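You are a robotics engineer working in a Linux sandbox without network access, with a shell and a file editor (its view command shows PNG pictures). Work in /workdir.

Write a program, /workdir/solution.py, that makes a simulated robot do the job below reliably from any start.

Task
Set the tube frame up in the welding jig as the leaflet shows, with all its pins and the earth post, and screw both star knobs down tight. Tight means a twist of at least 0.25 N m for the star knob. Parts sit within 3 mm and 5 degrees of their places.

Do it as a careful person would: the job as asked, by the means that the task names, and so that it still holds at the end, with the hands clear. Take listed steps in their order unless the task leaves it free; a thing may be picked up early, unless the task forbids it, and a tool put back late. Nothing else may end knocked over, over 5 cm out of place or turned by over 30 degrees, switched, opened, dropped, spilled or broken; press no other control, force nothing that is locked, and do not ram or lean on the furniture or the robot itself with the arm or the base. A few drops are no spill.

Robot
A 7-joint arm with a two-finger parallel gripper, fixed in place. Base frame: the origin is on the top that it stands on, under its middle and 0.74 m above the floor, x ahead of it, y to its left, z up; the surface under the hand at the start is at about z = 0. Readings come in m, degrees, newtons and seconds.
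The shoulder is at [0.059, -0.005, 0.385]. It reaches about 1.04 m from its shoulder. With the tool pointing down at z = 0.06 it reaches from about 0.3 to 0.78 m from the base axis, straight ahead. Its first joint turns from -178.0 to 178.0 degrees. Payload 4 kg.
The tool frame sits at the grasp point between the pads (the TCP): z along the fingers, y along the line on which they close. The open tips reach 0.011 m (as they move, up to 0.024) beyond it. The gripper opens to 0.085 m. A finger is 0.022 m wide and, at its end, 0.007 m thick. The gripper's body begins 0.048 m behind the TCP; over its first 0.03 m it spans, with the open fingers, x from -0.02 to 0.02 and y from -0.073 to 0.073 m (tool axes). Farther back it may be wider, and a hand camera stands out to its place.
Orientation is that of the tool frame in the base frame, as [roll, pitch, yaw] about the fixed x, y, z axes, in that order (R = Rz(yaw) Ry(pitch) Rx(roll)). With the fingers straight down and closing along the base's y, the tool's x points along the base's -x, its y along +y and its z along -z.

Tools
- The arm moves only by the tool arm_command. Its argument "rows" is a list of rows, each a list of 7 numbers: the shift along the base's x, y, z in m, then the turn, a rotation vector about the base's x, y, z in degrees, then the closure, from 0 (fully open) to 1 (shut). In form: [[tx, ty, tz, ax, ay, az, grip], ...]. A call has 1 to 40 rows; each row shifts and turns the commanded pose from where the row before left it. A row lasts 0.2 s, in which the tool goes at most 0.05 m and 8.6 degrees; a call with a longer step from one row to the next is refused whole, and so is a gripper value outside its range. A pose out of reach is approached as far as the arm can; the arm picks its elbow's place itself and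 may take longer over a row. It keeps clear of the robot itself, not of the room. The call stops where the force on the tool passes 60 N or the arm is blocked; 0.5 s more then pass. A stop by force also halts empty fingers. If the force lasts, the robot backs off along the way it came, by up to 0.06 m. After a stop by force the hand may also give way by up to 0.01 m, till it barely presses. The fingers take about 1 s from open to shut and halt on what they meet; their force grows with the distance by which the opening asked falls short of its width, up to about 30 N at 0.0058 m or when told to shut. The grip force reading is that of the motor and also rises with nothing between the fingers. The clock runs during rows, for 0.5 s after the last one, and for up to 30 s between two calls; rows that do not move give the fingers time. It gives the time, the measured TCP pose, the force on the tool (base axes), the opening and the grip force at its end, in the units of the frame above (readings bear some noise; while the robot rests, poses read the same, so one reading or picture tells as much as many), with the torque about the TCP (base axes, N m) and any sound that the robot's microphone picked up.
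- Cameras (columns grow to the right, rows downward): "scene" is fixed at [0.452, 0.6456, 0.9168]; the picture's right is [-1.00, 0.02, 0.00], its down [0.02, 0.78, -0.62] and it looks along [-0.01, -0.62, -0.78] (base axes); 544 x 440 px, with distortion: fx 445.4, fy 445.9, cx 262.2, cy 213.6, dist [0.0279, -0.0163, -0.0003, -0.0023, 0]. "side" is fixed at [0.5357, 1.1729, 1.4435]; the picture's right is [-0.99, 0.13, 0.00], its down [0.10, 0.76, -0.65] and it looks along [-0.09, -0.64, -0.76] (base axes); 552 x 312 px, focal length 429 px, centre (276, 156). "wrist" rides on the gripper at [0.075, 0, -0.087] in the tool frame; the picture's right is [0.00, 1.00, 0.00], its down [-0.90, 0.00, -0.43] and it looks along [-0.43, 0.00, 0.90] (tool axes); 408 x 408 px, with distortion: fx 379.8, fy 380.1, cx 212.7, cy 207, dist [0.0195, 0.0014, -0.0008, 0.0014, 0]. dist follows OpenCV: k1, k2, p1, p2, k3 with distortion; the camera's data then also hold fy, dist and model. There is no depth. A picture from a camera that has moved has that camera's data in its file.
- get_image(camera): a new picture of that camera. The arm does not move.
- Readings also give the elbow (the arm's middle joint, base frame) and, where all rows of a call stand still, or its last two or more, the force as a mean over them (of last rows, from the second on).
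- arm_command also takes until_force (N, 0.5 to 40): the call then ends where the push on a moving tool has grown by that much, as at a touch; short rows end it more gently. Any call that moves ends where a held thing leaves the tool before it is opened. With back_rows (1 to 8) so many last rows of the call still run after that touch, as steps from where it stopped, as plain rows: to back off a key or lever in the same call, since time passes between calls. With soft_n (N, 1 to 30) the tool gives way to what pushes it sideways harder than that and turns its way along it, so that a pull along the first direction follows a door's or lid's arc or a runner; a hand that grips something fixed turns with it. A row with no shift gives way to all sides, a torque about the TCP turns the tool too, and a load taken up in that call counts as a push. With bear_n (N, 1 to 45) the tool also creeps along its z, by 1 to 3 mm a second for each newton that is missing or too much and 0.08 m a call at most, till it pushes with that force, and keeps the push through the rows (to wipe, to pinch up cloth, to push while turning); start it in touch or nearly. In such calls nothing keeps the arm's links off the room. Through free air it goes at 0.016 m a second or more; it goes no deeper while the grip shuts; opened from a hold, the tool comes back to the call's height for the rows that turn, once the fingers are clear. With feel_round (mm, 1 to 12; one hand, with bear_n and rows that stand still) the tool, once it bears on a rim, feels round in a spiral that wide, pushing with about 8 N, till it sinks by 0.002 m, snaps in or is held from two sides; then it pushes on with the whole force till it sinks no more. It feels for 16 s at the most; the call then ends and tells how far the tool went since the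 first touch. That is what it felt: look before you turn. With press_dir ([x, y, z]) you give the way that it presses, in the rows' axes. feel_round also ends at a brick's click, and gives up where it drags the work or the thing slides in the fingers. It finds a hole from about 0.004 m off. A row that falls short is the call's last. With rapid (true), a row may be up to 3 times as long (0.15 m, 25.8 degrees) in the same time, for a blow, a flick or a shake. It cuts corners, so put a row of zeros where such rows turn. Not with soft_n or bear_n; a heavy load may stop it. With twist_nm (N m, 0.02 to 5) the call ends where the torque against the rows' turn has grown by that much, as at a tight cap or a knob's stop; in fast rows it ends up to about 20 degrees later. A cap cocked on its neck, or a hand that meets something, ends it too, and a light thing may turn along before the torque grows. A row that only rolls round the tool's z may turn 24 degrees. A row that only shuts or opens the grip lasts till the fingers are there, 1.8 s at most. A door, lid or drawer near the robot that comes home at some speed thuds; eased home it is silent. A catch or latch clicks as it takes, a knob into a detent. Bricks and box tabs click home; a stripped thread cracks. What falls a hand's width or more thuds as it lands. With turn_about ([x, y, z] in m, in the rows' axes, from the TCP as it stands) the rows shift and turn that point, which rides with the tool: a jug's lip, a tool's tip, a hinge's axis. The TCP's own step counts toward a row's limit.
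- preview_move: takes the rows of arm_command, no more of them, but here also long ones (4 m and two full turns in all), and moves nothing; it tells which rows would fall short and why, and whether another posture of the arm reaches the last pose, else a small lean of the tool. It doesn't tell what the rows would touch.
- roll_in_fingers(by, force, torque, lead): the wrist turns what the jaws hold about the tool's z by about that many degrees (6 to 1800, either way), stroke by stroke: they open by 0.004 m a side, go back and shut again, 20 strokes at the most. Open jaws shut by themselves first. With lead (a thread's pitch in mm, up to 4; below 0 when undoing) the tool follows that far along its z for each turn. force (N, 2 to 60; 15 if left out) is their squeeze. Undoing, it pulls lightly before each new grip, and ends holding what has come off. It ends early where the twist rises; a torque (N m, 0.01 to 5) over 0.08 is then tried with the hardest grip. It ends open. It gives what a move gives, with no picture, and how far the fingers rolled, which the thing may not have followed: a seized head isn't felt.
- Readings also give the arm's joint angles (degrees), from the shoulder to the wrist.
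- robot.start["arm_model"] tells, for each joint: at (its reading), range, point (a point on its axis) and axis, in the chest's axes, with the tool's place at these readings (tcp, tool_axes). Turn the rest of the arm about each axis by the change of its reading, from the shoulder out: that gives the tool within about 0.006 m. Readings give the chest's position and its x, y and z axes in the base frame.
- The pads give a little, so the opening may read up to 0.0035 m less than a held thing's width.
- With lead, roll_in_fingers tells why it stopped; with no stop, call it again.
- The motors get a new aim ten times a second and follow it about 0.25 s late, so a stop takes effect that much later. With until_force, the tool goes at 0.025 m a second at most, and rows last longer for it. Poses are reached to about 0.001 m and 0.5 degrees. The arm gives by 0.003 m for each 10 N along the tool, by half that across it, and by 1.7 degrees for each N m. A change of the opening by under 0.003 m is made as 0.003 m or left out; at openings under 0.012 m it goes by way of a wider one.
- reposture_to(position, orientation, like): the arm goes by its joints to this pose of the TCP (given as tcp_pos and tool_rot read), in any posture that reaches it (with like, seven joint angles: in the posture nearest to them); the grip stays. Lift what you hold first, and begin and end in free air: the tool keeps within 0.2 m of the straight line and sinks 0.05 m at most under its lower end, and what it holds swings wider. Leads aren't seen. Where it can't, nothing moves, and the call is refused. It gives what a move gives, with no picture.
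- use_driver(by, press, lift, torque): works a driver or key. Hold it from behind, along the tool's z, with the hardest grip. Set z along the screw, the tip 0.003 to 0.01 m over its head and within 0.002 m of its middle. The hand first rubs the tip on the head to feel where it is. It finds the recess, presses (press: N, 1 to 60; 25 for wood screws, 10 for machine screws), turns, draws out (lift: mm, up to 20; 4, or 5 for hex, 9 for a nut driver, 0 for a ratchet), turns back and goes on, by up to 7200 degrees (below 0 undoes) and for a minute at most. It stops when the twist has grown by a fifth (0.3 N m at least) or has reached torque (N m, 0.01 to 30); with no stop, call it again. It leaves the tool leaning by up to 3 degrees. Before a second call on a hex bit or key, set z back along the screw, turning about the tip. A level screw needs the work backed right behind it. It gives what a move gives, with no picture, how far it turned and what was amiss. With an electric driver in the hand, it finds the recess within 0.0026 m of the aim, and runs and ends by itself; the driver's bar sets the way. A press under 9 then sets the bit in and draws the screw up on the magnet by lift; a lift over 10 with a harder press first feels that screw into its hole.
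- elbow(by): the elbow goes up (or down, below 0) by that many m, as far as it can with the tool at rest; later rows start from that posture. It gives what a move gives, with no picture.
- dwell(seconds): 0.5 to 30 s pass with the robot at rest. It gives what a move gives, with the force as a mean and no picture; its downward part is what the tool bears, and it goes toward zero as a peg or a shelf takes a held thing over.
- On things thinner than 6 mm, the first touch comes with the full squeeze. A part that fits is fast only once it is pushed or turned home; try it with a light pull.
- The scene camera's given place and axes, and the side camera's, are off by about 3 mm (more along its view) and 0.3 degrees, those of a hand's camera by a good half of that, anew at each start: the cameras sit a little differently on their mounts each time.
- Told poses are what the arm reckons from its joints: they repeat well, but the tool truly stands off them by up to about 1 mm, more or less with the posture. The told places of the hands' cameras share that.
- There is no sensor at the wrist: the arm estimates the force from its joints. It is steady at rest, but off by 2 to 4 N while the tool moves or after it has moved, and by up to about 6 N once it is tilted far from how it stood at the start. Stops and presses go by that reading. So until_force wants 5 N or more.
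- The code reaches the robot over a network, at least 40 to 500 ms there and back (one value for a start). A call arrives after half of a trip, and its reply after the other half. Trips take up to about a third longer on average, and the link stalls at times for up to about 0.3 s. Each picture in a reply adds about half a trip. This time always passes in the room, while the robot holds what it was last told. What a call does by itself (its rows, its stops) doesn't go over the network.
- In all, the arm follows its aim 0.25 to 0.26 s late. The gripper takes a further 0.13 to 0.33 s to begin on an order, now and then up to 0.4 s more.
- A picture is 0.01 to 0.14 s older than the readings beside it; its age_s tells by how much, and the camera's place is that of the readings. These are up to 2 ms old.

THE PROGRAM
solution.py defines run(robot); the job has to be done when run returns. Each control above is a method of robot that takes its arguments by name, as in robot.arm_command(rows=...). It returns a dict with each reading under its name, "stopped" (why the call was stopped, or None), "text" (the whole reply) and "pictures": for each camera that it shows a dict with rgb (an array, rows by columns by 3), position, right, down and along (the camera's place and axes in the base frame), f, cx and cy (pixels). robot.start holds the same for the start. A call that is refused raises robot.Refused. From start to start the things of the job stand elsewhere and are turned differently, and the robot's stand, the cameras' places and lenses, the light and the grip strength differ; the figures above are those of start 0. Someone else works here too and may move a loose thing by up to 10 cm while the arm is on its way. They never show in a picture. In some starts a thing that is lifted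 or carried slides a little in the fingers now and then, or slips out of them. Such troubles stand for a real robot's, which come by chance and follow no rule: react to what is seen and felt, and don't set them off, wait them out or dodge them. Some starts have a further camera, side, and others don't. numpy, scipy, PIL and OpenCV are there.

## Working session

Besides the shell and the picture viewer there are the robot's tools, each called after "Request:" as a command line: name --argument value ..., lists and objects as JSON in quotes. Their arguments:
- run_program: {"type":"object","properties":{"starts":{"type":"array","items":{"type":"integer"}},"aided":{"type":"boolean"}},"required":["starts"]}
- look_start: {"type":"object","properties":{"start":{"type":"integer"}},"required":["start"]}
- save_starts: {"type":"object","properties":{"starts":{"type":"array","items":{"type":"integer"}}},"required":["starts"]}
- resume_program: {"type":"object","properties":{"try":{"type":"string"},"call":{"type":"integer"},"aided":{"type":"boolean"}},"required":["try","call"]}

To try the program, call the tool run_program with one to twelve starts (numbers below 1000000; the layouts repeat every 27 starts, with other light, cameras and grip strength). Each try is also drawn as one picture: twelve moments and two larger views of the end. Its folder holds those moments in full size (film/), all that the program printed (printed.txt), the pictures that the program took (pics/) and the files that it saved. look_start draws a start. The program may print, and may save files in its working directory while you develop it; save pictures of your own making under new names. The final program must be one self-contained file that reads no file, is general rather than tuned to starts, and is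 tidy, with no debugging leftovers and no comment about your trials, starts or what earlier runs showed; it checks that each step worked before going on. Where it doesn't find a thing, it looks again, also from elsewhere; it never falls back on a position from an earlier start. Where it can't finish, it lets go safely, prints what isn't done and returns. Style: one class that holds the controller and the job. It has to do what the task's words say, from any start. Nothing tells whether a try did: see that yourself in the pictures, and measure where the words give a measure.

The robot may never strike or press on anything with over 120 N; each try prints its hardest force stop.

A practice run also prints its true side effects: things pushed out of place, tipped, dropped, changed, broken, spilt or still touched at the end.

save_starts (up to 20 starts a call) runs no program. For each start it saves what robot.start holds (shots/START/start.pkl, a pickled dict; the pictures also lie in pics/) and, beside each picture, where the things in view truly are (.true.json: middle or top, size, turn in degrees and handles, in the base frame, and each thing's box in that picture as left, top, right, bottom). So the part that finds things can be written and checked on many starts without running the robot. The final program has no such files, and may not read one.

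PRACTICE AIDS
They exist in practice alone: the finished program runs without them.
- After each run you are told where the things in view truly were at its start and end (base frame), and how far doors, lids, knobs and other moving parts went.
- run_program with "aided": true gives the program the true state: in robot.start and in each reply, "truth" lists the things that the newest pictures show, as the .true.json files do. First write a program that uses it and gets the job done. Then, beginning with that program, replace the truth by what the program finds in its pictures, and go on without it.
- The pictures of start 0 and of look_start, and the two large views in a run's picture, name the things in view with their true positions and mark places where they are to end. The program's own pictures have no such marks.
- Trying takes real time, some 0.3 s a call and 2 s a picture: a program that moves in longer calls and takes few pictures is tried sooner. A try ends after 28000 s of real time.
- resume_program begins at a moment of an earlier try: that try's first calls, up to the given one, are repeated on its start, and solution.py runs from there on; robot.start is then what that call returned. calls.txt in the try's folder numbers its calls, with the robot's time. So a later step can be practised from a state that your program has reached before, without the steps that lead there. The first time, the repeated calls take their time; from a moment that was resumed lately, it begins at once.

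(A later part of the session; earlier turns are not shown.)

```bash
cd /workdir && cat src/f_find.py
```

```text
    # ------------------------------------------------------------------ finding things

    @staticmethod
    def tints(view):
        """For each pixel: log ratios of blue to red and of green to red, and the red itself."""
        red, green, blue = np.moveaxis(cv2.GaussianBlur(view.rgb, (0, 0), 0.6) + 8, -1, 0)
        return np.stack([np.log(blue / red), np.log(green / red), red], -1)

    def table_pixels(self, view, solids):
        """Which pixels of a view show the table's plane, with no finger or solid before it."""
        height, width = view.open.shape
        pixels = np.stack(np.meshgrid(np.arange(0.5, width, 2), np.arange(0.5, height, 2)), -1)
        points = self.cast(view, pixels, self.level + 0.001)
        bare = self.on_table(points) & ~self.hidden(points, view.camera[:3, 3], solids)
        bare = cv2.resize(bare.reshape(pixels.shape[:2]).astype(np.uint8), (width, height))
        return (cv2.erode(bare, np.ones((3, 3))) & view.open).astype(np.float32)

    def learn_wood(self, views):
        solids = self.obstacles()
        tints = np.vstack([self.tints(view)[self.table_pixels(view, solids) > 0] for view in views])
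        self.wood = np.median(tints[tints[:, 0] < np.percentile(tints[:, 0], 80)], 0)

    def classify(self, view):
        """For each pixel, from 0 to 1: how far it is neutral, blue, copper, and anything but wood."""
        if view.classes is None:
            cool, green, red = np.moveaxis(self.tints(view) - self.wood * (1, 1, 0), -1, 0)
            wood = (np.abs(cool) < 0.15) & (view.open > 0)
            shade = red / (np.median(red[wood]) if wood.mean() > 0.03 else self.wood[2])

            blue, copper = ramp(cool, 0.85, 1.15), ramp(-green, 0.13, 0.25)
            neutral = np.maximum(ramp(cool, 0.13, 0.33), ramp(shade, 0.4, 0.3)) * (1 - blue)
            view.classes = np.float32([neutral, blue, copper, np.max([neutral, blue, copper], 0)])
        return view.classes

    def section(self, views, masks, points, colour):
        """The views' evidence for a colour at points in space, from -1 (against) to 1."""
        total, weights = 0, 0
        for view, mask in zip(views, masks):
            pixels, rays = self.project(view, points), view.camera[:3, 3] - points
            weight = self.sample(mask, pixels) * unit(rays)[..., 2] ** 8 * (0.4 / norm(rays)) ** 2
            total = total + weight * (2 * self.sample(self.classify(view)[colour], pixels) - 1)
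            weights = weights + weight
        return ((total - 0.003) / (weights + 0.01)).astype(np.float32)

    @staticmethod
    def resting(kind, attitude):
        """A thing's pose in a level frame on the surface under its middle."""
        angle, top = ATTITUDES[kind][attitude][:2]
        if kind in BLOCKS:
            return pose((0, 0, top * MM / 2), roll=angle) @ pose((0, 0, -BLOCKS[kind][2] / 2))
        girth, height = PROFILES[kind].max(0)
        girth = STAR_STAND if kind == "knob" else girth
        return pose((0, 0, girth if attitude == "lying" else height / 2), pitch=angle) @ pose((0, 0, -height / 2))

    def template(self, kind, attitude, yaw, step):
        """A kernel that is positive on what shows of a thing from above and negative round it."""
        half = np.array(ATTITUDES[kind][attitude][2:]) * MM
        cells = math.ceil((norm(half) + 6 * step) / step)
        points = np.stack(np.meshgrid(*[np.arange(-cells, cells + 1) * step] * 2), -1)
        x, y = np.moveaxis(points @ pose(yaw=yaw)[:2, :2], -1, 0)
        beside, beyond = np.abs(y) - half[1], np.abs(x) - half[0]
        if kind == "rack":
            beside = beyond = norm(np.stack([x, y], -1)[:, :, None] - RACK_HOLES).min(-1) - HOLE_RADIUS + step
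        elif kind in MITRED and attitude == "upright":
            beyond = (beyond + half[1] - y) / math.sqrt(2)
        elif half[0] == half[1]:
            beside = beyond = np.hypot(x, y) - half[0]
        outside = np.maximum(beside, beyond)
        band = (outside > 1.5 * step) & (outside < 5 * step)
        inside, ends = outside < 0, band & (beside < 0)
        rim = band / band.sum()
        if ends.any():
            rim = (rim + ends / ends.sum()) / 2
        return ((inside / inside.sum() - rim) / 2).astype(np.float32)

    def sightings(self, kind, views, masks, centre, span, count):
        """Likely poses of a kind of thing on the table near a place, with scores, the best first."""
        step, found = 0.002, []
        for attitude, (_, top, length, width) in ATTITUDES[kind].items():
            if kind in PROFILES:
                turns = range(0, 1 if length == width else 180, 15)
            else:
                turns = range(0, 360 if kind in MITRED and attitude == "upright" else 180, 3)
            points = self.grid(centre, -np.array(span), span, step, self.level + top * MM)
            evidence = self.section(views, masks, points, COLOURS.get(kind, NEUTRAL))
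            best, best_turn = np.full(evidence.shape, -9, np.float32), np.zeros(evidence.shape)
            for turn in turns:
                score = cv2.filter2D(evidence, -1, self.template(kind, attitude, turn, step),
                                     borderType=cv2.BORDER_CONSTANT)
                best_turn[score > best] = turn
                best = np.maximum(best, score)
            peaks = (best == cv2.dilate(best, np.ones((11, 11)))) & (best > 0.3)
            for index in np.argsort(-best[peaks])[:count]:
                base = pose(points[peaks][index] - UP * top * MM, bearing(centre[:, 0]) + best_turn[peaks][index])
                found.append(self.settle(kind, attitude, base, views))
                found[-1].score += best[peaks][index]
        return sorted(found, key=lambda sighting: -sighting.score)

    def settle(self, kind, attitude, base, views, along=0.006):
        """Fits a thing that rests on a frame to the views that show it, searching so far along it."""
        solids = self.furniture()
        views = [view for view in views if self.in_sight(view, carry(base, self.skin(kind)), solids).any()]
        lying, best = attitude == "lying" and kind in PROFILES, None
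        for turn, spin in itertools.product((0, 180)[:1 + lying], np.arange(4 if kind == "knob" else 1) * 90 / LOBES):
            rest = self.resting(kind, attitude) @ pose(yaw=spin)
            expected = base @ pose(yaw=turn) @ rest
            frame = self.best_shift(kind, expected, views, (along, 0.006), 0.0012, solids)
            frame = self.fit(kind, frame, views, leeway(5, 5, 0, 0, 0, 8, invert(rest)), solids, expected=expected)
            edges = self.likeness(kind, frame, views, solids)[0]
            if best is None or edges > best.score:
                best = new_thing(kind, frame @ pose(yaw=-spin * lying), attitude, 0.0015, edges)
        return best

    def rival(self, thing, views):
        """The best fit of a part in another attitude that looks much alike from above, or None."""
        ways = []
        if thing.kind in MITRED:
            ways = [("upright", 180), ("upright", 0), ("lying", 0), ("inverted", 0)]
        elif thing.kind in PROFILES and thing.attitude != "lying":
            ways = [("upright", 0), ("inverted", 0)]
        fits = [self.settle(thing.kind, attitude, self.base_of(thing) @ pose(yaw=turn), views)
                for attitude, turn in ways if (attitude, turn) != (thing.attitude, 0)]
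        fits = [fit for fit in fits if not any(self.overlap(fit, other) for other in self.things if other is not thing)]
        return max(fits, key=lambda other: other.score, default=None)

    def find_leaflet(self, views):
        """The leaflet's easel, by the white margin of its board, or None."""
        def margin(inset):
            foot, top = EASEL[[5, 4]] + np.outer((inset, -inset), unit(EASEL[4] - EASEL[5]))
            corners = np.c_[np.array([-1, 1, 1, -1]) * (EASEL_WIDTH / 2 - inset), [foot, foot, top, top]]
            return np.vstack([np.linspace(a, b, 8, False) for a, b in zip(corners, np.roll(corners, -1, 0))])

        wood = self.wood[2] * math.exp(self.wood[0])
        papers = [np.float32((view.rgb[..., 2] / wood - 1.2).clip(0, 0.5) * 2 * view.open) for view in views]
        cells = self.grid(self.jig.pose, (-0.9, -0.7), (0.9, 0.7), 0.03, self.level).reshape(-1, 3)
        frames = np.array([pose(cell, bearing(cell - self.shoulder) - 90 + turn)
                           for cell in cells[self.on_table(cells)] for turn in range(-45, 46, 15)])
        for width, spread in ((0.03, 30), (0.014, 12), (0.004, 8)):
            def merit(trials):
                return (self.agreement(trials, margin(width), views, papers)
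                        - self.agreement(trials, margin(-width), views, papers))

            frames = self.climb(merit, frames, (spread, spread, 0, 0, 0, spread / 4))
        frame = self.fit("leaflet", frames[0], views, leeway(5, 5, 0, 0, 0, 2), self.stand())
        edges = self.likeness("leaflet", frame, views, self.stand())[0]
        return new_thing("leaflet", frame, doubt=0.002, score=edges) if edges > 0.3 else None

    def overlap(self, thing, other):
        """Whether two things would take up the same room."""
        if norm(thing.pose[:3, 3] - other.pose[:3, 3]) > 0.4:
            return False
        for a, b in ((thing, other), (other, thing)):
            skin = self.skin(a.kind)
            core = carry(a.pose, np.vstack([skin, (skin + skin.mean(0)) / 2]))
            if self.distance(core[None], np.zeros(len(core)), self.solids(b.kind, b.pose), False).min() < -0.003:
                return True
        return False

    def seat_in_rack(self, thing, views):
        """Refits a pin or post that was seen over one of the rack's holes as standing in it."""
        for rack in [other for other in self.things if other.kind == "rack"]:
            holes = carry(rack.pose, np.c_[RACK_HOLES, np.full(len(RACK_HOLES), BLOCKS["rack"][2] - SHANK)])
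            apart = norm((holes - thing.pose[:3, 3])[:, :2])
            if thing.kind in SHANKED and thing.attitude != "lying" and apart.min() < 0.008:
                blob = thing.score - self.likeness(thing.kind, thing.pose, views, self.furniture())[0]
                seated = self.settle(thing.kind, "upright", pose(holes[np.argmin(apart)]), views)
                seated.score, seated.racked = seated.score + blob, True
                return seated
        return thing

    def take_stock(self, views, wanted, near=None, within=None):
        """Finds up to so many things of each kind on the table, apart from those already known."""
        if near is None:
            centre, span = self.jig.pose, np.abs(self.table[[3, 4], 3] + self.table[[3, 4], :3] @ self.jig.pose[:3, 3]) + 0.06
        else:
            centre, span = pose(near), np.full(2, within)
        masks = [self.table_pixels(view, self.furniture()) for view in views]
        found = [self.seat_in_rack(sighting, views) for kind, count in wanted.items()
                 for sighting in self.sightings(kind, views, masks, centre, span, count + 3)]
        taken = []
        for thing in sorted(found, key=lambda sighting: -sighting.score):
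            others = [other for other in self.things + taken if not (thing.racked and other.kind == "rack")]
            room_for_more = sum(other.kind == thing.kind for other in taken) < wanted[thing.kind]
            sure = thing.score > (1.15 if thing.kind in BLOCKS else 0.75 if thing.kind == "post" else 0.95)
            if sure and room_for_more and not any(self.overlap(thing, other) for other in others):
                taken.append(thing)
        return taken

    def novelty(self, view, colour):
        """For each pixel, from -1 to 1: how far it shows a colour that nothing known accounts for.

        On the bare table the colour tells that; elsewhere it takes a change since an earlier view.
        """
        shown, sure = self.classify(view)[colour], self.table_pixels(view, self.obstacles((), False))
        if view.before is not None:
            pixels = np.stack(np.meshgrid(*[np.arange(size) for size in sure.shape[::-1]]), -1)
            pixels = self.project(view.before, self.cast(view, pixels, self.jig.pose[2, 3])).reshape(pixels.shape)
            now, then = [np.log(cv2.GaussianBlur(rgb, (0, 0), 0.8) + 12) for rgb in (view.rgb, self.sample(view.before.rgb, pixels))]
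            now -= np.median(now - then, axis=(0, 1))
            near = np.ones((3, 3))
            change = np.maximum(now - cv2.dilate(then, near), (cv2.erode(then, near) - now) / 2.5).max(-1)
            shown = np.minimum(shown, np.maximum(sure, ramp(change, 0.05, 0.2)))
            old = self.table_pixels(view, self.obstacles(view.before.things, False)[len(self.stand()):])
            sure = np.maximum(sure, old * cv2.erode(self.sample(view.before.open, pixels), near))
        return np.float32((2 * shown - 1) * sure)

    def top_view(self, kind, attitude):
        """Points on what shows of a resting part from above, and points round that."""
        top, length, width = np.array(ATTITUDES[kind][attitude][1:]) * MM
        if length == width:
            rim = np.array([heading(angle) for angle in range(0, 360, 30)])
        else:
            rim = np.array([(x, y, 0) for x in np.linspace(-1, 1, 9) for y in (-1, 0, 1) if y or abs(x) == 1])
        inside = rim * (length - 0.004, width - 0.003, 0)
        return np.vstack([inside, inside * (0.9, 0.1, 0)]) + UP * top, rim * (length + 0.008, width + 0.008, 0) + UP * top

    def stray_merit(self, kind, attitude, views, images):
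        """A measure for a part's resting frames: on the news in the images, level, and borne by something."""
        inside, outside = self.top_view(kind, attitude)
        skin = carry(self.resting(kind, attitude), self.skin(kind))
        skin, solids = skin[::1 + len(skin) // 50], self.obstacles((), False)

        def merit(bases):
            looks = self.agreement(bases, inside, views, images) - self.agreement(bases, outside, views, images) / 2
            room = self.distance(placed(bases, skin), np.zeros(len(skin)), solids)
            on_jig = placed(invert(self.jig.pose) @ bases, skin)
            in_hole = (norm((on_jig[..., :2] + 0.025) % 0.05 - 0.025) < 0.01) & (on_jig[..., 2] > -SHANK - 0.002)
            room = np.where(in_hole & (room < 0) & (on_jig[..., 2] < 0), 0.005, room).min(1)
            amiss = np.maximum(30 * (-0.001 - room), 15 * (room - 0.002)).clip(0)
            return looks / len(views) - amiss - 0.3 * norm(bases[:, 2, :2])

        return merit

    def fit_stray(self, kind, attitude, spots, merit, views):
        """The best fit of a part that rests anyhow, with its top on one of some spots."""
        rest, (length, width) = self.resting(kind, attitude), ATTITUDES[kind][attitude][2:]
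        turns = Rotation.from_euler("xyz", self.dice.normal(size=(len(spots), 3)) * (4, 7, 999), degrees=True)
        places = spots - turns.apply(self.dice.choice(self.top_view(kind, attitude)[0], len(spots)))
        seed = self.climb(merit, twisted(np.c_[places, turns.as_rotvec()]), (4 + length / 6, 4, 5, 4, 6, 4 + 400 / length))[0]
        turns = (0,) if length == width else (0, 180) if kind in BLOCKS else range(0, 180, 15)
        fits = [self.settle(kind, attitude, seed @ pose(yaw=turn), views, 0.006 + length * MM / 12) for turn in turns]
        fits, solids = sorted(fits, key=lambda thing: -thing.score)[:3], self.furniture()
        for thing in fits:
            spin = invert(rest) @ invert(self.base_of(thing)) @ thing.pose

            def both(bases):
                return 0.3 * merit(bases) + self.likeness(kind, bases @ rest @ spin, views, solids, like=thing.pose)

            for size in (1, 0.4):
                base = self.climb(both, self.base_of(thing)[None], np.array([3, 2, 3, 7, 100 / length + 1, 100 / length]) * size)[0]
                thing.pose = self.fit(kind, base @ rest, views, leeway(2, 2, 1, 2, 2, 4, invert(rest)), solids)
            thing.score = 0.3 * merit(self.base_of(thing)[None])[0] + self.likeness(kind, thing.pose, views)[0]
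            thing.astray = True
        return max(fits, key=lambda thing: thing.score)

    def find_stray(self, kind, views, close=()):
        """The likeliest part of a kind that has come to lie anywhere in some views, or None.

        Close views add their edges to the fit.
        """
        images, found = [self.novelty(view, COLOURS.get(kind, NEUTRAL)) for view in views], []
        news = [np.argwhere(cv2.erode(image, np.ones((5, 5))) > 0)[:, ::-1] for image in images]
        spots = [self.cast(view, self.dice.choice(pixels, 100), self.level + height)
                 for view, pixels in zip(views, news) if len(pixels) for height in np.arange(0.012, 0.14, 0.004)]
        spots = np.reshape(spots, (-1, 3))
        if len(spots):
            votes = sum(self.sample(image, self.project(view, spots)[None])[0] for view, image in zip(views, images))
            spots = spots[votes > 0.5]
        while len(spots) > 20 and len(found) < 3:
            fits = [self.fit_stray(kind, attitude, self.dice.choice(spots, 2500), self.stray_merit(kind, attitude, views, images),
                                   [*views, *close]) for attitude in ATTITUDES[kind]]
            found.append(max(fits, key=lambda thing: thing.score))
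            spots = spots[self.distance(spots[None], np.zeros(len(spots)), self.solids(kind, found[-1].pose), False)[0] > 0.012]
        return max(found, key=lambda thing: thing.score, default=None)

    def close_in(self, kind, views):
        """A part that has come to lie anywhere in some views, fitted to two close looks as well; or None."""
        rough, close = self.find_stray(kind, views), []
        if rough is None or rough.score < 0.4:
            return None
        middle, distance = carry(self.base_of(rough), UP * 0.012), 0.21 + ATTITUDES[kind]["upright"][2] * MM
        self.things.append(rough)
        for _ in range(2):
            close += self.look_round([self.vantages(middle, distance, (22, 12, 32), [rough], close)])
        self.forget(rough)
        return self.unrolled(self.find_stray(kind, views, close) or rough)

    def unrolled(self, thing):
        """Takes a lying round part, or a long one that stands on its edge, as level crosswise: so it is gripped."""
        base, rest = self.base_of(thing), self.resting(thing.kind, thing.attitude)
        roll, axis = bearing(base[2, [2, 1]]), pose(carry(rest, self.skin(thing.kind)).mean(0))
        if abs(roll) > 20 if thing.kind in BLOCKS else thing.attitude == "lying":
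            thing.pose = base @ axis @ pose(roll=-roll) @ invert(axis) @ rest
        return thing

    def forget(self, *things):
        self.things = [thing for thing in self.things if not any(thing is other for other in things)]

    def revisit(self, stations):
        """New views from where some earlier ones were taken."""
        views = []
        for station in stations:
            for view in self.look_round([[station.tool]]):
                view.before = station
                views.append(view)
        return views

    def search(self, place, jig_views):
        """Looks for the missing parts: on the jig, from the survey's stations round a place, then from new ones."""
        stations = sorted(self.stations, key=lambda view: norm(self.cast(view, view.centre, self.level)[0] - place))
        guesses = []
        for views in filter(None, itertools.chain([jig_views], (self.revisit([station]) for station in stations))):
            self.things += self.take_stock(views, self.missing(PARTS))
            for kind in self.missing(PARTS):
                while kind in self.missing(PARTS) and (guess := self.close_in(kind, views)):
                    if guess.score < 0.65:
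                        guesses.append(guess)
                        break
                    self.things.append(guess)
            if not self.missing(PARTS):
                return
        self.review(self.look_round(self.survey_poses((), self.dice.uniform(0.36, 0.47))))
        for guess in sorted(guesses, key=lambda thing: -thing.score):
            if guess.kind in self.missing(PARTS):
                self.things.append(guess)

    def look_round(self, poses):
        views = []
        for tools in poses:
            try:
                views.append(self.look_from(tools))
            except Setback:
                continue
        return views

    def find_jig(self):
        """Looks for the jig in front of the robot, then to either side."""
        views = []
        for side in (0, 35, -35, 70, -70):
            target = self.shoulder * (1, 1, 0) + heading(side) * 0.3
            views += self.look_round([[self.camera_at(target, 0.48, side, 12)]])
            found = self.spot_jig(views) if views else None
            if found is not None:
                self.jig = new_thing("jig", found)
                return views
        raise Setback("the jig was not found")

    def survey(self):
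        """Finds the jig, the table, the leaflet, the rack and the parts."""
        views = self.find_jig()
        scene = self.make_view(self.robot.start["pictures"]["scene"], False)
        self.table = self.find_table([scene] + views)
        behind = new_thing("unseen", shifted(self.jig.pose, -UP * JIG_SIZE[2]))
        self.things = [self.jig, behind]
        views += self.look_round(self.survey_poses(views))
        self.things = [self.jig]
        self.calibrate(views)
        self.learn_wood(views)
        self.things.append(self.find_leaflet(views) or behind)
        middle = self.jig.pose[:3, 3]
        out = bearing(middle - self.shoulder)
        slanted = self.look_round([[self.camera_at(middle + heading(out) * 0.04, 0.26, out + side + more, 27)
                                    for more in (0, -side / 4)] for side in (110, 0, -110)])
        views += slanted
        self.calibrate(views)
        self.things += self.take_stock(views, {"rack": 1})
        self.things += self.take_stock(views, PARTS)
        plate = self.grid(self.jig.pose, -JIG_SIZE / 2, JIG_SIZE / 2, 0.024, middle[2])
        for _ in range(2):
            tools = self.vantages(middle, 0.43, (22, 28, 14), unlike=self.references)[:16]
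            unseen = [round(1 - self.in_sight(self.foresee(tool), plate).mean(), 2) for tool in tools]
            self.references.append(self.look_from([tools[index] for index in np.argsort(unseen, kind="stable")]))
        self.stations = views
        for view in self.stations + self.references:
            view.things = list(self.things)

    def relocate(self, thing, view):
        """Refits a part to a close view. Tells whether it lies as it was thought to.

        A part that was just found anew at a place in doubt gets the benefit of that doubt.
        """
        before, base, skin = thing.pose, self.base_of(thing), self.skin(thing.kind)
        seen = self.settle(thing.kind, thing.attitude, base, [view])
        rival = self.rival(thing, [view])
        if rival and rival.score > max(seen.score + 0.03, 0.3):
            thing.pose, thing.attitude = rival.pose, rival.attitude
            return False
        if seen.score < (0.42 if thing.kind in BLOCKS else 0.26):
            in_doubt, self.in_doubt = self.in_doubt, before[:3, 3]
            if norm(in_doubt - before[:3, 3]) > 0.004:
                raise Setback("it is no longer where it was")
            return True
        if thing.kind in PROFILES and thing.attitude != "lying":
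            spin = bearing((invert(before) @ seen.pose)[:, 0])
            seen.pose = seen.pose @ pose(yaw=wrap(spin * LOBES) / LOBES * (thing.kind == "knob") - spin)
        thing.pose, thing.doubt = seen.pose, 0.0005
        return norm(carry(thing.pose, skin) - carry(before, skin)).max() < 0.004

    def missing(self, counts):
        """How many things of each kind are not accounted for."""
        known = [thing.kind for thing in self.things + [self.held] if thing]
        return {kind: count - known.count(kind) for kind, count in counts.items() if count > known.count(kind)}

    def review(self, views):
        """Replaces what is known of the loose things in full view by what the views show."""
        solids = self.furniture()

        def shown(thing):
            top = carry(thing.pose, self.skin(thing.kind)) * (1, 1, 0) + UP * (self.level + 0.025)
            return any(self.in_sight(view, top, solids).all() for view in views)

        self.things = [thing for thing in self.things
                       if thing.seat or thing.astray or thing.kind not in (*PARTS, "rack") or not shown(thing)]
        for counts in ({"rack": 1}, PARTS):
            self.things += self.take_stock(views, self.missing(counts))

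    def look_again(self, place):
        """Looks down on a place from two directions and updates what is known of the things there."""
        target, views = np.array([*place[:2], self.level + 0.02]), []
        for distance in (0.44, 0.36, 0.3):
            if len(views) < 2:
                views += self.look_round([self.vantages(target, distance, without=self.things, unlike=views)])
        self.review(views)
        return views
```

```bash
cd /workdir && cat src/g_plan.py
```

```text
    # ------------------------------------------------------------------ planning

    def base_of(self, thing):
        """The level frame under the middle of a resting thing."""
        return thing.pose @ invert(self.resting(thing.kind, thing.attitude))

    @staticmethod
    def likewise(kind, attitude):
        """The turns about the vertical after which a resting part is the same to the fingers."""
        if kind in MITRED or attitude == "lying":
            return [0]
        if kind == "knob":
            return np.arange(LOBES) * 360 / LOBES
        return range(0, 360, 15 if kind in PROFILES else 180)

    @staticmethod
    def spins(kind, attitude):
        """The turns about its own axis with which a part may be set down."""
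        return range(0, 360, 15) if kind in PROFILES and attitude != "lying" else [0]

    def grip_pose(self, width, low, yaw, tilt):
        """The tool's pose over a part's base; a tilt above 0 raises the camera's side."""
        corner = -np.clip(tilt / 5, -9, 9) * MM
        rise = (0.011 - abs(corner)) * math.sin(math.radians(abs(tilt)))
        return pose((0, 0, low + rise), yaw, -tilt, 180) @ pose((-corner, 0, -self.tip_reach(width)))

    def grips(self, kind, attitude):
        """Ways to grip a resting part, the liked ones first. A lying one may be taken by its ends."""
        if (kind, attitude) in self.known:
            return self.known[kind, attitude]
        width, places, lows = GRIPS[kind, attitude]
        holds = [(0.25 * ((rank + 1) // 2) + 0.8 * depth, width * MM, place, 0, low, yaw)
                 for (rank, place), (depth, low), yaw in itertools.product(enumerate(places), enumerate(lows), (0, 180))]
        if attitude == "lying" and kind in PROFILES:
            holds += [(1.5 + abs(aside) / 10, PROFILES[kind][-1, 1], 0, aside, 7, yaw)
                      for aside in (0, 5, -5) for yaw in (90, 270)]
        own, found = self.solids(kind, self.resting(kind, attitude)), []
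        for (cost, width, place, aside, low, yaw), tilt in itertools.product(holds, TILTS):
            tool = pose((place * MM, aside * MM)) @ self.grip_pose(width, low * MM, yaw, tilt)
            body = self.hand_balls(width + 0.008)
            end_unseen = kind in ("short", "cross") and place * tool[0, 0] <= 0
            cost += (tilt / 22) ** 2 + 0.3 * (tilt != 0) + 0.01 * max(-tilt, 0) + end_unseen
            if abs(tilt) < 20 or self.clearance(tool, body[body[:, 3] > 0], own, False)[0] > 0:
                found.append(Record(cost=cost, width=width, tool=tool, place=place, yaw=yaw, tilt=tilt))
        self.known[kind, attitude] = sorted(found, key=lambda grip: grip.cost)
        return self.known[kind, attitude]

    def strain(self, *tools):
        """How awkward the arm is at the worst of some tool poses."""
        worst = 0
        for tool in tools:
            key = tool.round(3).tobytes()
            if key not in self.known and worst < np.inf:
                self.known[key] = min(self.easiest(tool)[1], default=np.inf)
            worst = max(worst, self.known.get(key, np.inf))
        return worst

    def way_in(self, tools, costs, width, margins, solids, bound=np.inf, plumb=True):
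        """The cheapest of some tool poses that the hand can come to, straight down or along its fingers.

        Returns its cost, its index and the opening that there is room for, or None.
        """
        tools, costs = np.array(tools), np.array(costs, float)
        paths = np.repeat(tools[:, None], 7, 1)
        backs = np.tile(UP, (len(tools), 1)) if plumb else -tools[:, :3, 2]
        paths[..., :3, 3] += backs[:, None] * HOVER * np.array([0, 0.08, 0.18, 0.3, 0.47, 0.7, 1])[:, None]
        options = np.nonzero(self.in_reach(paths).all(1) & (costs < bound))[0]
        if len(options):
            options = options[self.clearance(tools[options], self.hand_balls(width), []) > 0.001]
        hands, best = [self.hand_balls(width + 2 * margin * MM) for margin in margins], None
        if len(options):
            options = options[self.clearance(tools[options], hands[-1], solids, False) > -0.003]
        for index in options:
            if costs[index] >= bound:
                continue
            cost = costs[index] + self.strain(*paths[index, ::6]) / 2
            for rank, margin in enumerate(margins):
                if cost + 0.3 * rank ** 1.5 < bound:
                    room = self.clearance(paths[index], hands[rank], solids, False).min()
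                    total = cost + 0.3 * rank ** 1.5 + 300 * max(0, 0.006 - room)
                    if room > 0.0005 and total < bound:
                        best, bound = Record(cost=total, index=index, opening=width + 2 * margin * MM), total
        return best

    def way_out(self, thing, tool, width):
        """Tool poses that take a gripped part up from where it rests, round any overhang, or None."""
        rack = [other for other in self.things if thing.racked and other.kind == "rack"]
        solids = self.obstacles([thing] + rack, False)
        balls = np.vstack([self.hand_balls(width), self.load_balls(thing.kind, invert(tool) @ thing.pose)])
        first, back = UP * (SHANK + 0.003 if thing.racked else 0.003), -0.06 * tool[:3, 2]
        outward = bearing(thing.pose[:3, 3] - self.shoulder)
        ways = [[], [first, first + back]]
        ways += [[first + UP * rise, first + UP * rise + heading(outward + side) * length]
                 for length in (0.03, 0.06, 0.09, 0.12) for rise in (0.029, 0.001) for side in (0, 30, -30, 60, -60, 90, -90)]
        for way in ways:
            corners = [UP * 0.003, *way, (way or [UP])[-1] * (1, 1, 0) + UP * HOVER]
            path = [shifted(tool, shift) for a, b in itertools.pairwise(corners) for shift in np.linspace(a, b, 14 // len(corners) + 4)]
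            if self.in_reach(path).all():
                room = self.clearance(path, balls, solids, False)
                if room.min() >= min(room[0] - 0.0005, 0.005) and self.strain(path[-1]) < np.inf:
                    return [shifted(tool, shift) for shift in corners[1:]]
        return None

    def plan_pick(self, thing, grip):
        """The best way to come to a grip on a part and to lift it, or None."""
        key = thing.pose.tobytes(), grip.tool.tobytes()
        if key not in self.picks:
            tools = [self.base_of(thing) @ pose(yaw=turn) @ grip.tool for turn in self.likewise(thing.kind, thing.attitude)]
            pick = self.way_in(tools, [grip.cost] * len(tools), grip.width, (9, 6, 4, 2.5), self.obstacles([thing]), plumb=False)
            if pick is not None:
                pick.tool = tools[pick.index]
                pick.lift = self.way_out(thing, pick.tool, grip.width)
            self.picks[key] = pick if pick and pick.lift else None
        return self.picks[key]

    def plan_move(self, thing, goals, bound=np.inf, fits=lambda grip: True):
        """The cheapest way to bring a part to one of some goals, given as cost and pose, or None."""
        solids, rest, best = self.obstacles([thing]), self.resting(thing.kind, thing.attitude), None
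        extras, frames = [np.array(column) for column in zip(*goals)]
        for grip in filter(fits, self.grips(thing.kind, thing.attitude)):
            if grip.cost >= bound:
                break
            in_hand = invert(grip.tool) @ rest
            tools = frames @ invert(in_hand)
            if self.clearance(tools, self.hand_balls(grip.width), []).max() <= 0.001:
                continue
            pick = self.plan_pick(thing, grip)
            place = pick and self.way_in(tools, pick.cost + extras, grip.width, (4, 2.5), solids, bound)
            if place:
                bound = place.cost
                best = Record(cost=bound, thing=thing, tool=pick.tool, width=grip.width, opening=pick.opening, lift=pick.lift,
                              in_hand=in_hand, goal=frames[place.index], release=place.opening, seat=None, slide=None)
        return best

    def plan_stroke(self, seated):
        """The longest stroke that the arm can turn a seated knob by: first pose, angle, hand's tilt."""
        width, _, (low,) = GRIPS["knob", "upright"]
        balls, solids = self.hand_balls((width + 12) * MM), self.obstacles()
        outward = bearing(seated[:3, 3] - self.shoulder)
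        for (lobes, tilt), middle in itertools.product(((5, 0), (3, 0), (2, -10), (2, -17), (1, -17)), (0, 40, -40)):
            sweep, grip = lobes * 360 / LOBES, self.grip_pose(width * MM, low * MM, 0, tilt)
            knobs = [pose(seated[:3, 3], outward + middle + turn)
                     for turn in np.linspace(sweep / 2, -sweep / 2, 3 * lobes + 1)]
            tools = [knob @ grip for knob in knobs]
            if self.strain(*tools, shifted(tools[0], UP * HOVER)) < np.inf and self.clearance(tools, balls, solids).min() > 0.003:
                return knobs[0], sweep, tilt
        raise Setback("there is no room to turn it")

    def plan_seating(self, thing, seat, bound=np.inf):
        """A way to bring a part straight to its seat. A pin may be let go a little above it."""
        if thing.attitude != "upright":
            return None
        seated, sweep = self.jig.pose @ seat.pose, None
        if thing.kind == "knob":
            first, sweep, tilt = self.plan_stroke(seated)
            plan = self.plan_move(thing, [(0, first)], bound, lambda grip: (grip.yaw, grip.tilt) == (0, tilt))
        elif thing.kind in PROFILES:
            plan = self.plan_move(thing, [(0.4 * drop, shifted(seated @ pose(yaw=turn), UP * drop * MM))
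                                          for drop in (0, 3, 6, 9) for turn in range(0, 360, 15)], bound)
        else:
            goals = [(0, seated @ pose(yaw=turn)) for turn in self.likewise(thing.kind, "upright")]
            plan = self.plan_move(thing, goals, bound, lambda grip: thing.kind != "bar" or grip.place == 0)
        if plan is not None:
            plan.seat, plan.attitude, plan.sweep = seat, "upright", sweep
        return plan

    def free_spots(self, thing, attitude):
        """The part as it might rest at clear, handy spots of the table, the best first."""
        cells = self.grid(self.jig.pose, (-0.9, -0.7), (0.9, 0.7), 0.03, self.level).reshape(-1, 3)
        reach = norm((cells - self.shoulder)[:, :2])
        cells = cells[self.on_table(cells, 0.07) & (reach > 0.3) & (reach < 0.66)]
        solids, skin = self.obstacles([thing]), self.skin(thing.kind)
        rest = self.resting(thing.kind, attitude)
        found = []
        for turn in (0, 45, -45, 90, -90, 180) if attitude == "lying" or thing.kind in BLOCKS else (0,):
            frames = np.array([pose(cell, bearing(cell - self.shoulder) + 180 + turn) @ rest for cell in cells])
            balls = np.vstack([np.c_[skin[::3], np.zeros(len(skin[::3]))], (*skin.mean(0), 0.05)])
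            room = np.min([self.clearance(frames + pose(UP * rise) - np.eye(4), balls, solids, False)
                           for rise in (0, 0.06)], 0)
            costs = 40 * (0.05 - room) + 3 * norm(cells - thing.pose[:3, 3]) + abs(turn) / 200
            found += [(cost, frame) for cost, frame in zip(costs[room > 0], frames[room > 0])]
        spots = []
        for _, frame in sorted(found, key=lambda entry: entry[0]):
            if sum(norm(frame[:3, 3] - spot.pose[:3, 3]) < 0.09 for spot in spots) < 2 and len(spots) < 14:
                spots.append(Record(**{**vars(thing), "attitude": attitude, "pose": frame, "racked": False, "astray": False}))
        return spots

    def plan_shift(self, thing, attitude, seat=None, depth=3):
        """A way to set a part down on the table; with a seat, so that it can be taken on from there."""
        if not any(self.plan_pick(thing, grip) for grip in self.grips(thing.kind, thing.attitude)):
            return None
        for spot in self.free_spots(thing, attitude):
            plan = self.plan_move(thing, [(0, spot.pose @ pose(yaw=turn)) for turn in self.spins(thing.kind, attitude)])
            if plan is None:
                continue
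            plan.attitude = attitude
            if seat is None:
                return plan
            known = self.things
            self.things = [spot if other is thing else other for other in known]
            onward = self.plan_seating(spot, seat) or self.plan_turning(spot, seat, depth - 1)
            self.things = known
            if onward is not None:
                plan.cost += onward.cost + 2
                return plan
        return None

    def plan_turning(self, thing, seat, depth=2):
        """A way to bring a part a quarter turn nearer to upright."""
        if thing.attitude == "upright" or depth < 1:
            return None
        if thing.kind in BLOCKS:
            return self.plan_tipping(thing)
        return self.plan_shift(thing, "upright" if thing.attitude == "lying" else "lying", seat, depth)

    def plan_tipping(self, thing):
        """A way to set a long part on one of its edges, leaning so far that it tips over when let go."""
        half, rest = ATTITUDES[thing.kind][thing.attitude][3] * MM, self.resting(thing.kind, thing.attitude)
        leans = [pose((0, side * half), roll=-side * TIPPING) @ pose((0, -side * half)) @ rest for side in (1, -1)]
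        plan = self.plan_move(thing, [(rank / 4, self.base_of(spot) @ pose(yaw=turn) @ lean)
                                      for rank, spot in enumerate(self.free_spots(thing, thing.attitude))
                                      for lean in leans for turn in (0, 180)] or [(np.inf, thing.pose)])
        if plan is not None:
            plan.attitude = None
        return plan

    def plan_clearing(self, thing):
        """A way to move the nearest loose part that crowds a part."""
        points = carry(thing.pose, self.skin(thing.kind))[None]
        others = [other for other in self.things if other.kind in PARTS and other.seat is None and other is not thing]
        gaps = [self.distance(points, np.zeros(points.shape[1]), self.solids(other.kind, other.pose), False).min()
                for other in others]
        plans = (self.plan_shift(others[index], others[index].attitude) for index in np.argsort(gaps) if gaps[index] < 0.045)
        return next(filter(None, plans), None)

    def plan_drag(self, thing):
        """A way to draw a part with a flat top out of a tight or far place, under the shut finger tips."""
        if thing.kind in SHANKED or thing.attitude != "upright":
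            return None
        solids, load, slides = self.obstacles([thing], False), self.load_balls(thing.kind, np.eye(4)), []
        for length, side in itertools.product((0.01, 0.02, 0.03, 0.05, 0.08, 0.12), range(0, 360, 15)):
            path = np.array([shifted(thing.pose, shift) for shift in np.linspace(0, heading(side) * length, 6)])
            room = self.clearance(path, load, solids, False)
            ease = np.minimum(room, 0.035) - (norm((path[:, :3, 3] - self.shoulder)[:, :2]) - 0.7).clip(0, None) / 2
            if room.min() > min(room[0] - 0.0005, 0.015) and ease[-1] > ease[0] + 0.005:
                slides.append((ease[-1] - length / 20, heading(side) * length))
        for _, slide in sorted(slides, key=lambda entry: -entry[0])[:12]:
            for tilt, yaw in itertools.product(TILTS[:15], range(0, 360, 30)):
                tool = thing.pose @ self.grip_pose(0, load[:, 2].max(), yaw, tilt)
                path = [shifted(tool, slide * share + UP * rise) for share in (0, 0.5, 1) for rise in (0, 0.03, HOVER)]
                if self.clearance(path, self.hand_balls(0), solids).min() > 0.002 and self.strain(*path[::2]) < 6:
                    return Record(cost=0, thing=thing, tool=tool, opening=0.02, lift=[], seat=None, slide=slide)
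        return None

    def plan(self, seat):
        """The best next move towards a seat: a part straight there or to the table, or making room."""
        parts = [thing for thing in self.things if thing.kind == seat.kind and thing.seat is None]
        parts = [part for part in parts if part.astray] or parts
        self.picks, best = {}, None
        for stray in [thing for thing in self.things if thing.astray and thing.kind != seat.kind]:
            if best := self.plan_shift(stray, stray.attitude):
                return best
        for part in sorted(parts, key=lambda part: norm(part.pose[:3, 3] - self.jig.pose[:3, 3])):
            if best is None or best.cost > 1.5:
                best = self.plan_seating(part, seat, best.cost - 0.2 if best else 12) or best
        for part in parts:
            if best is None or best.cost > 4 and best.seat:
                other = self.plan_turning(part, seat) or self.plan_shift(part, part.attitude, seat)
                if other is not None and (best is None or other.cost < best.cost):
                    best = other
        for part in parts:
            best = best or self.plan_clearing(part) or self.plan_drag(part)
        if best is None:
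            raise Setback("found no way to grip it" if parts else "it was not found")
        return best
```

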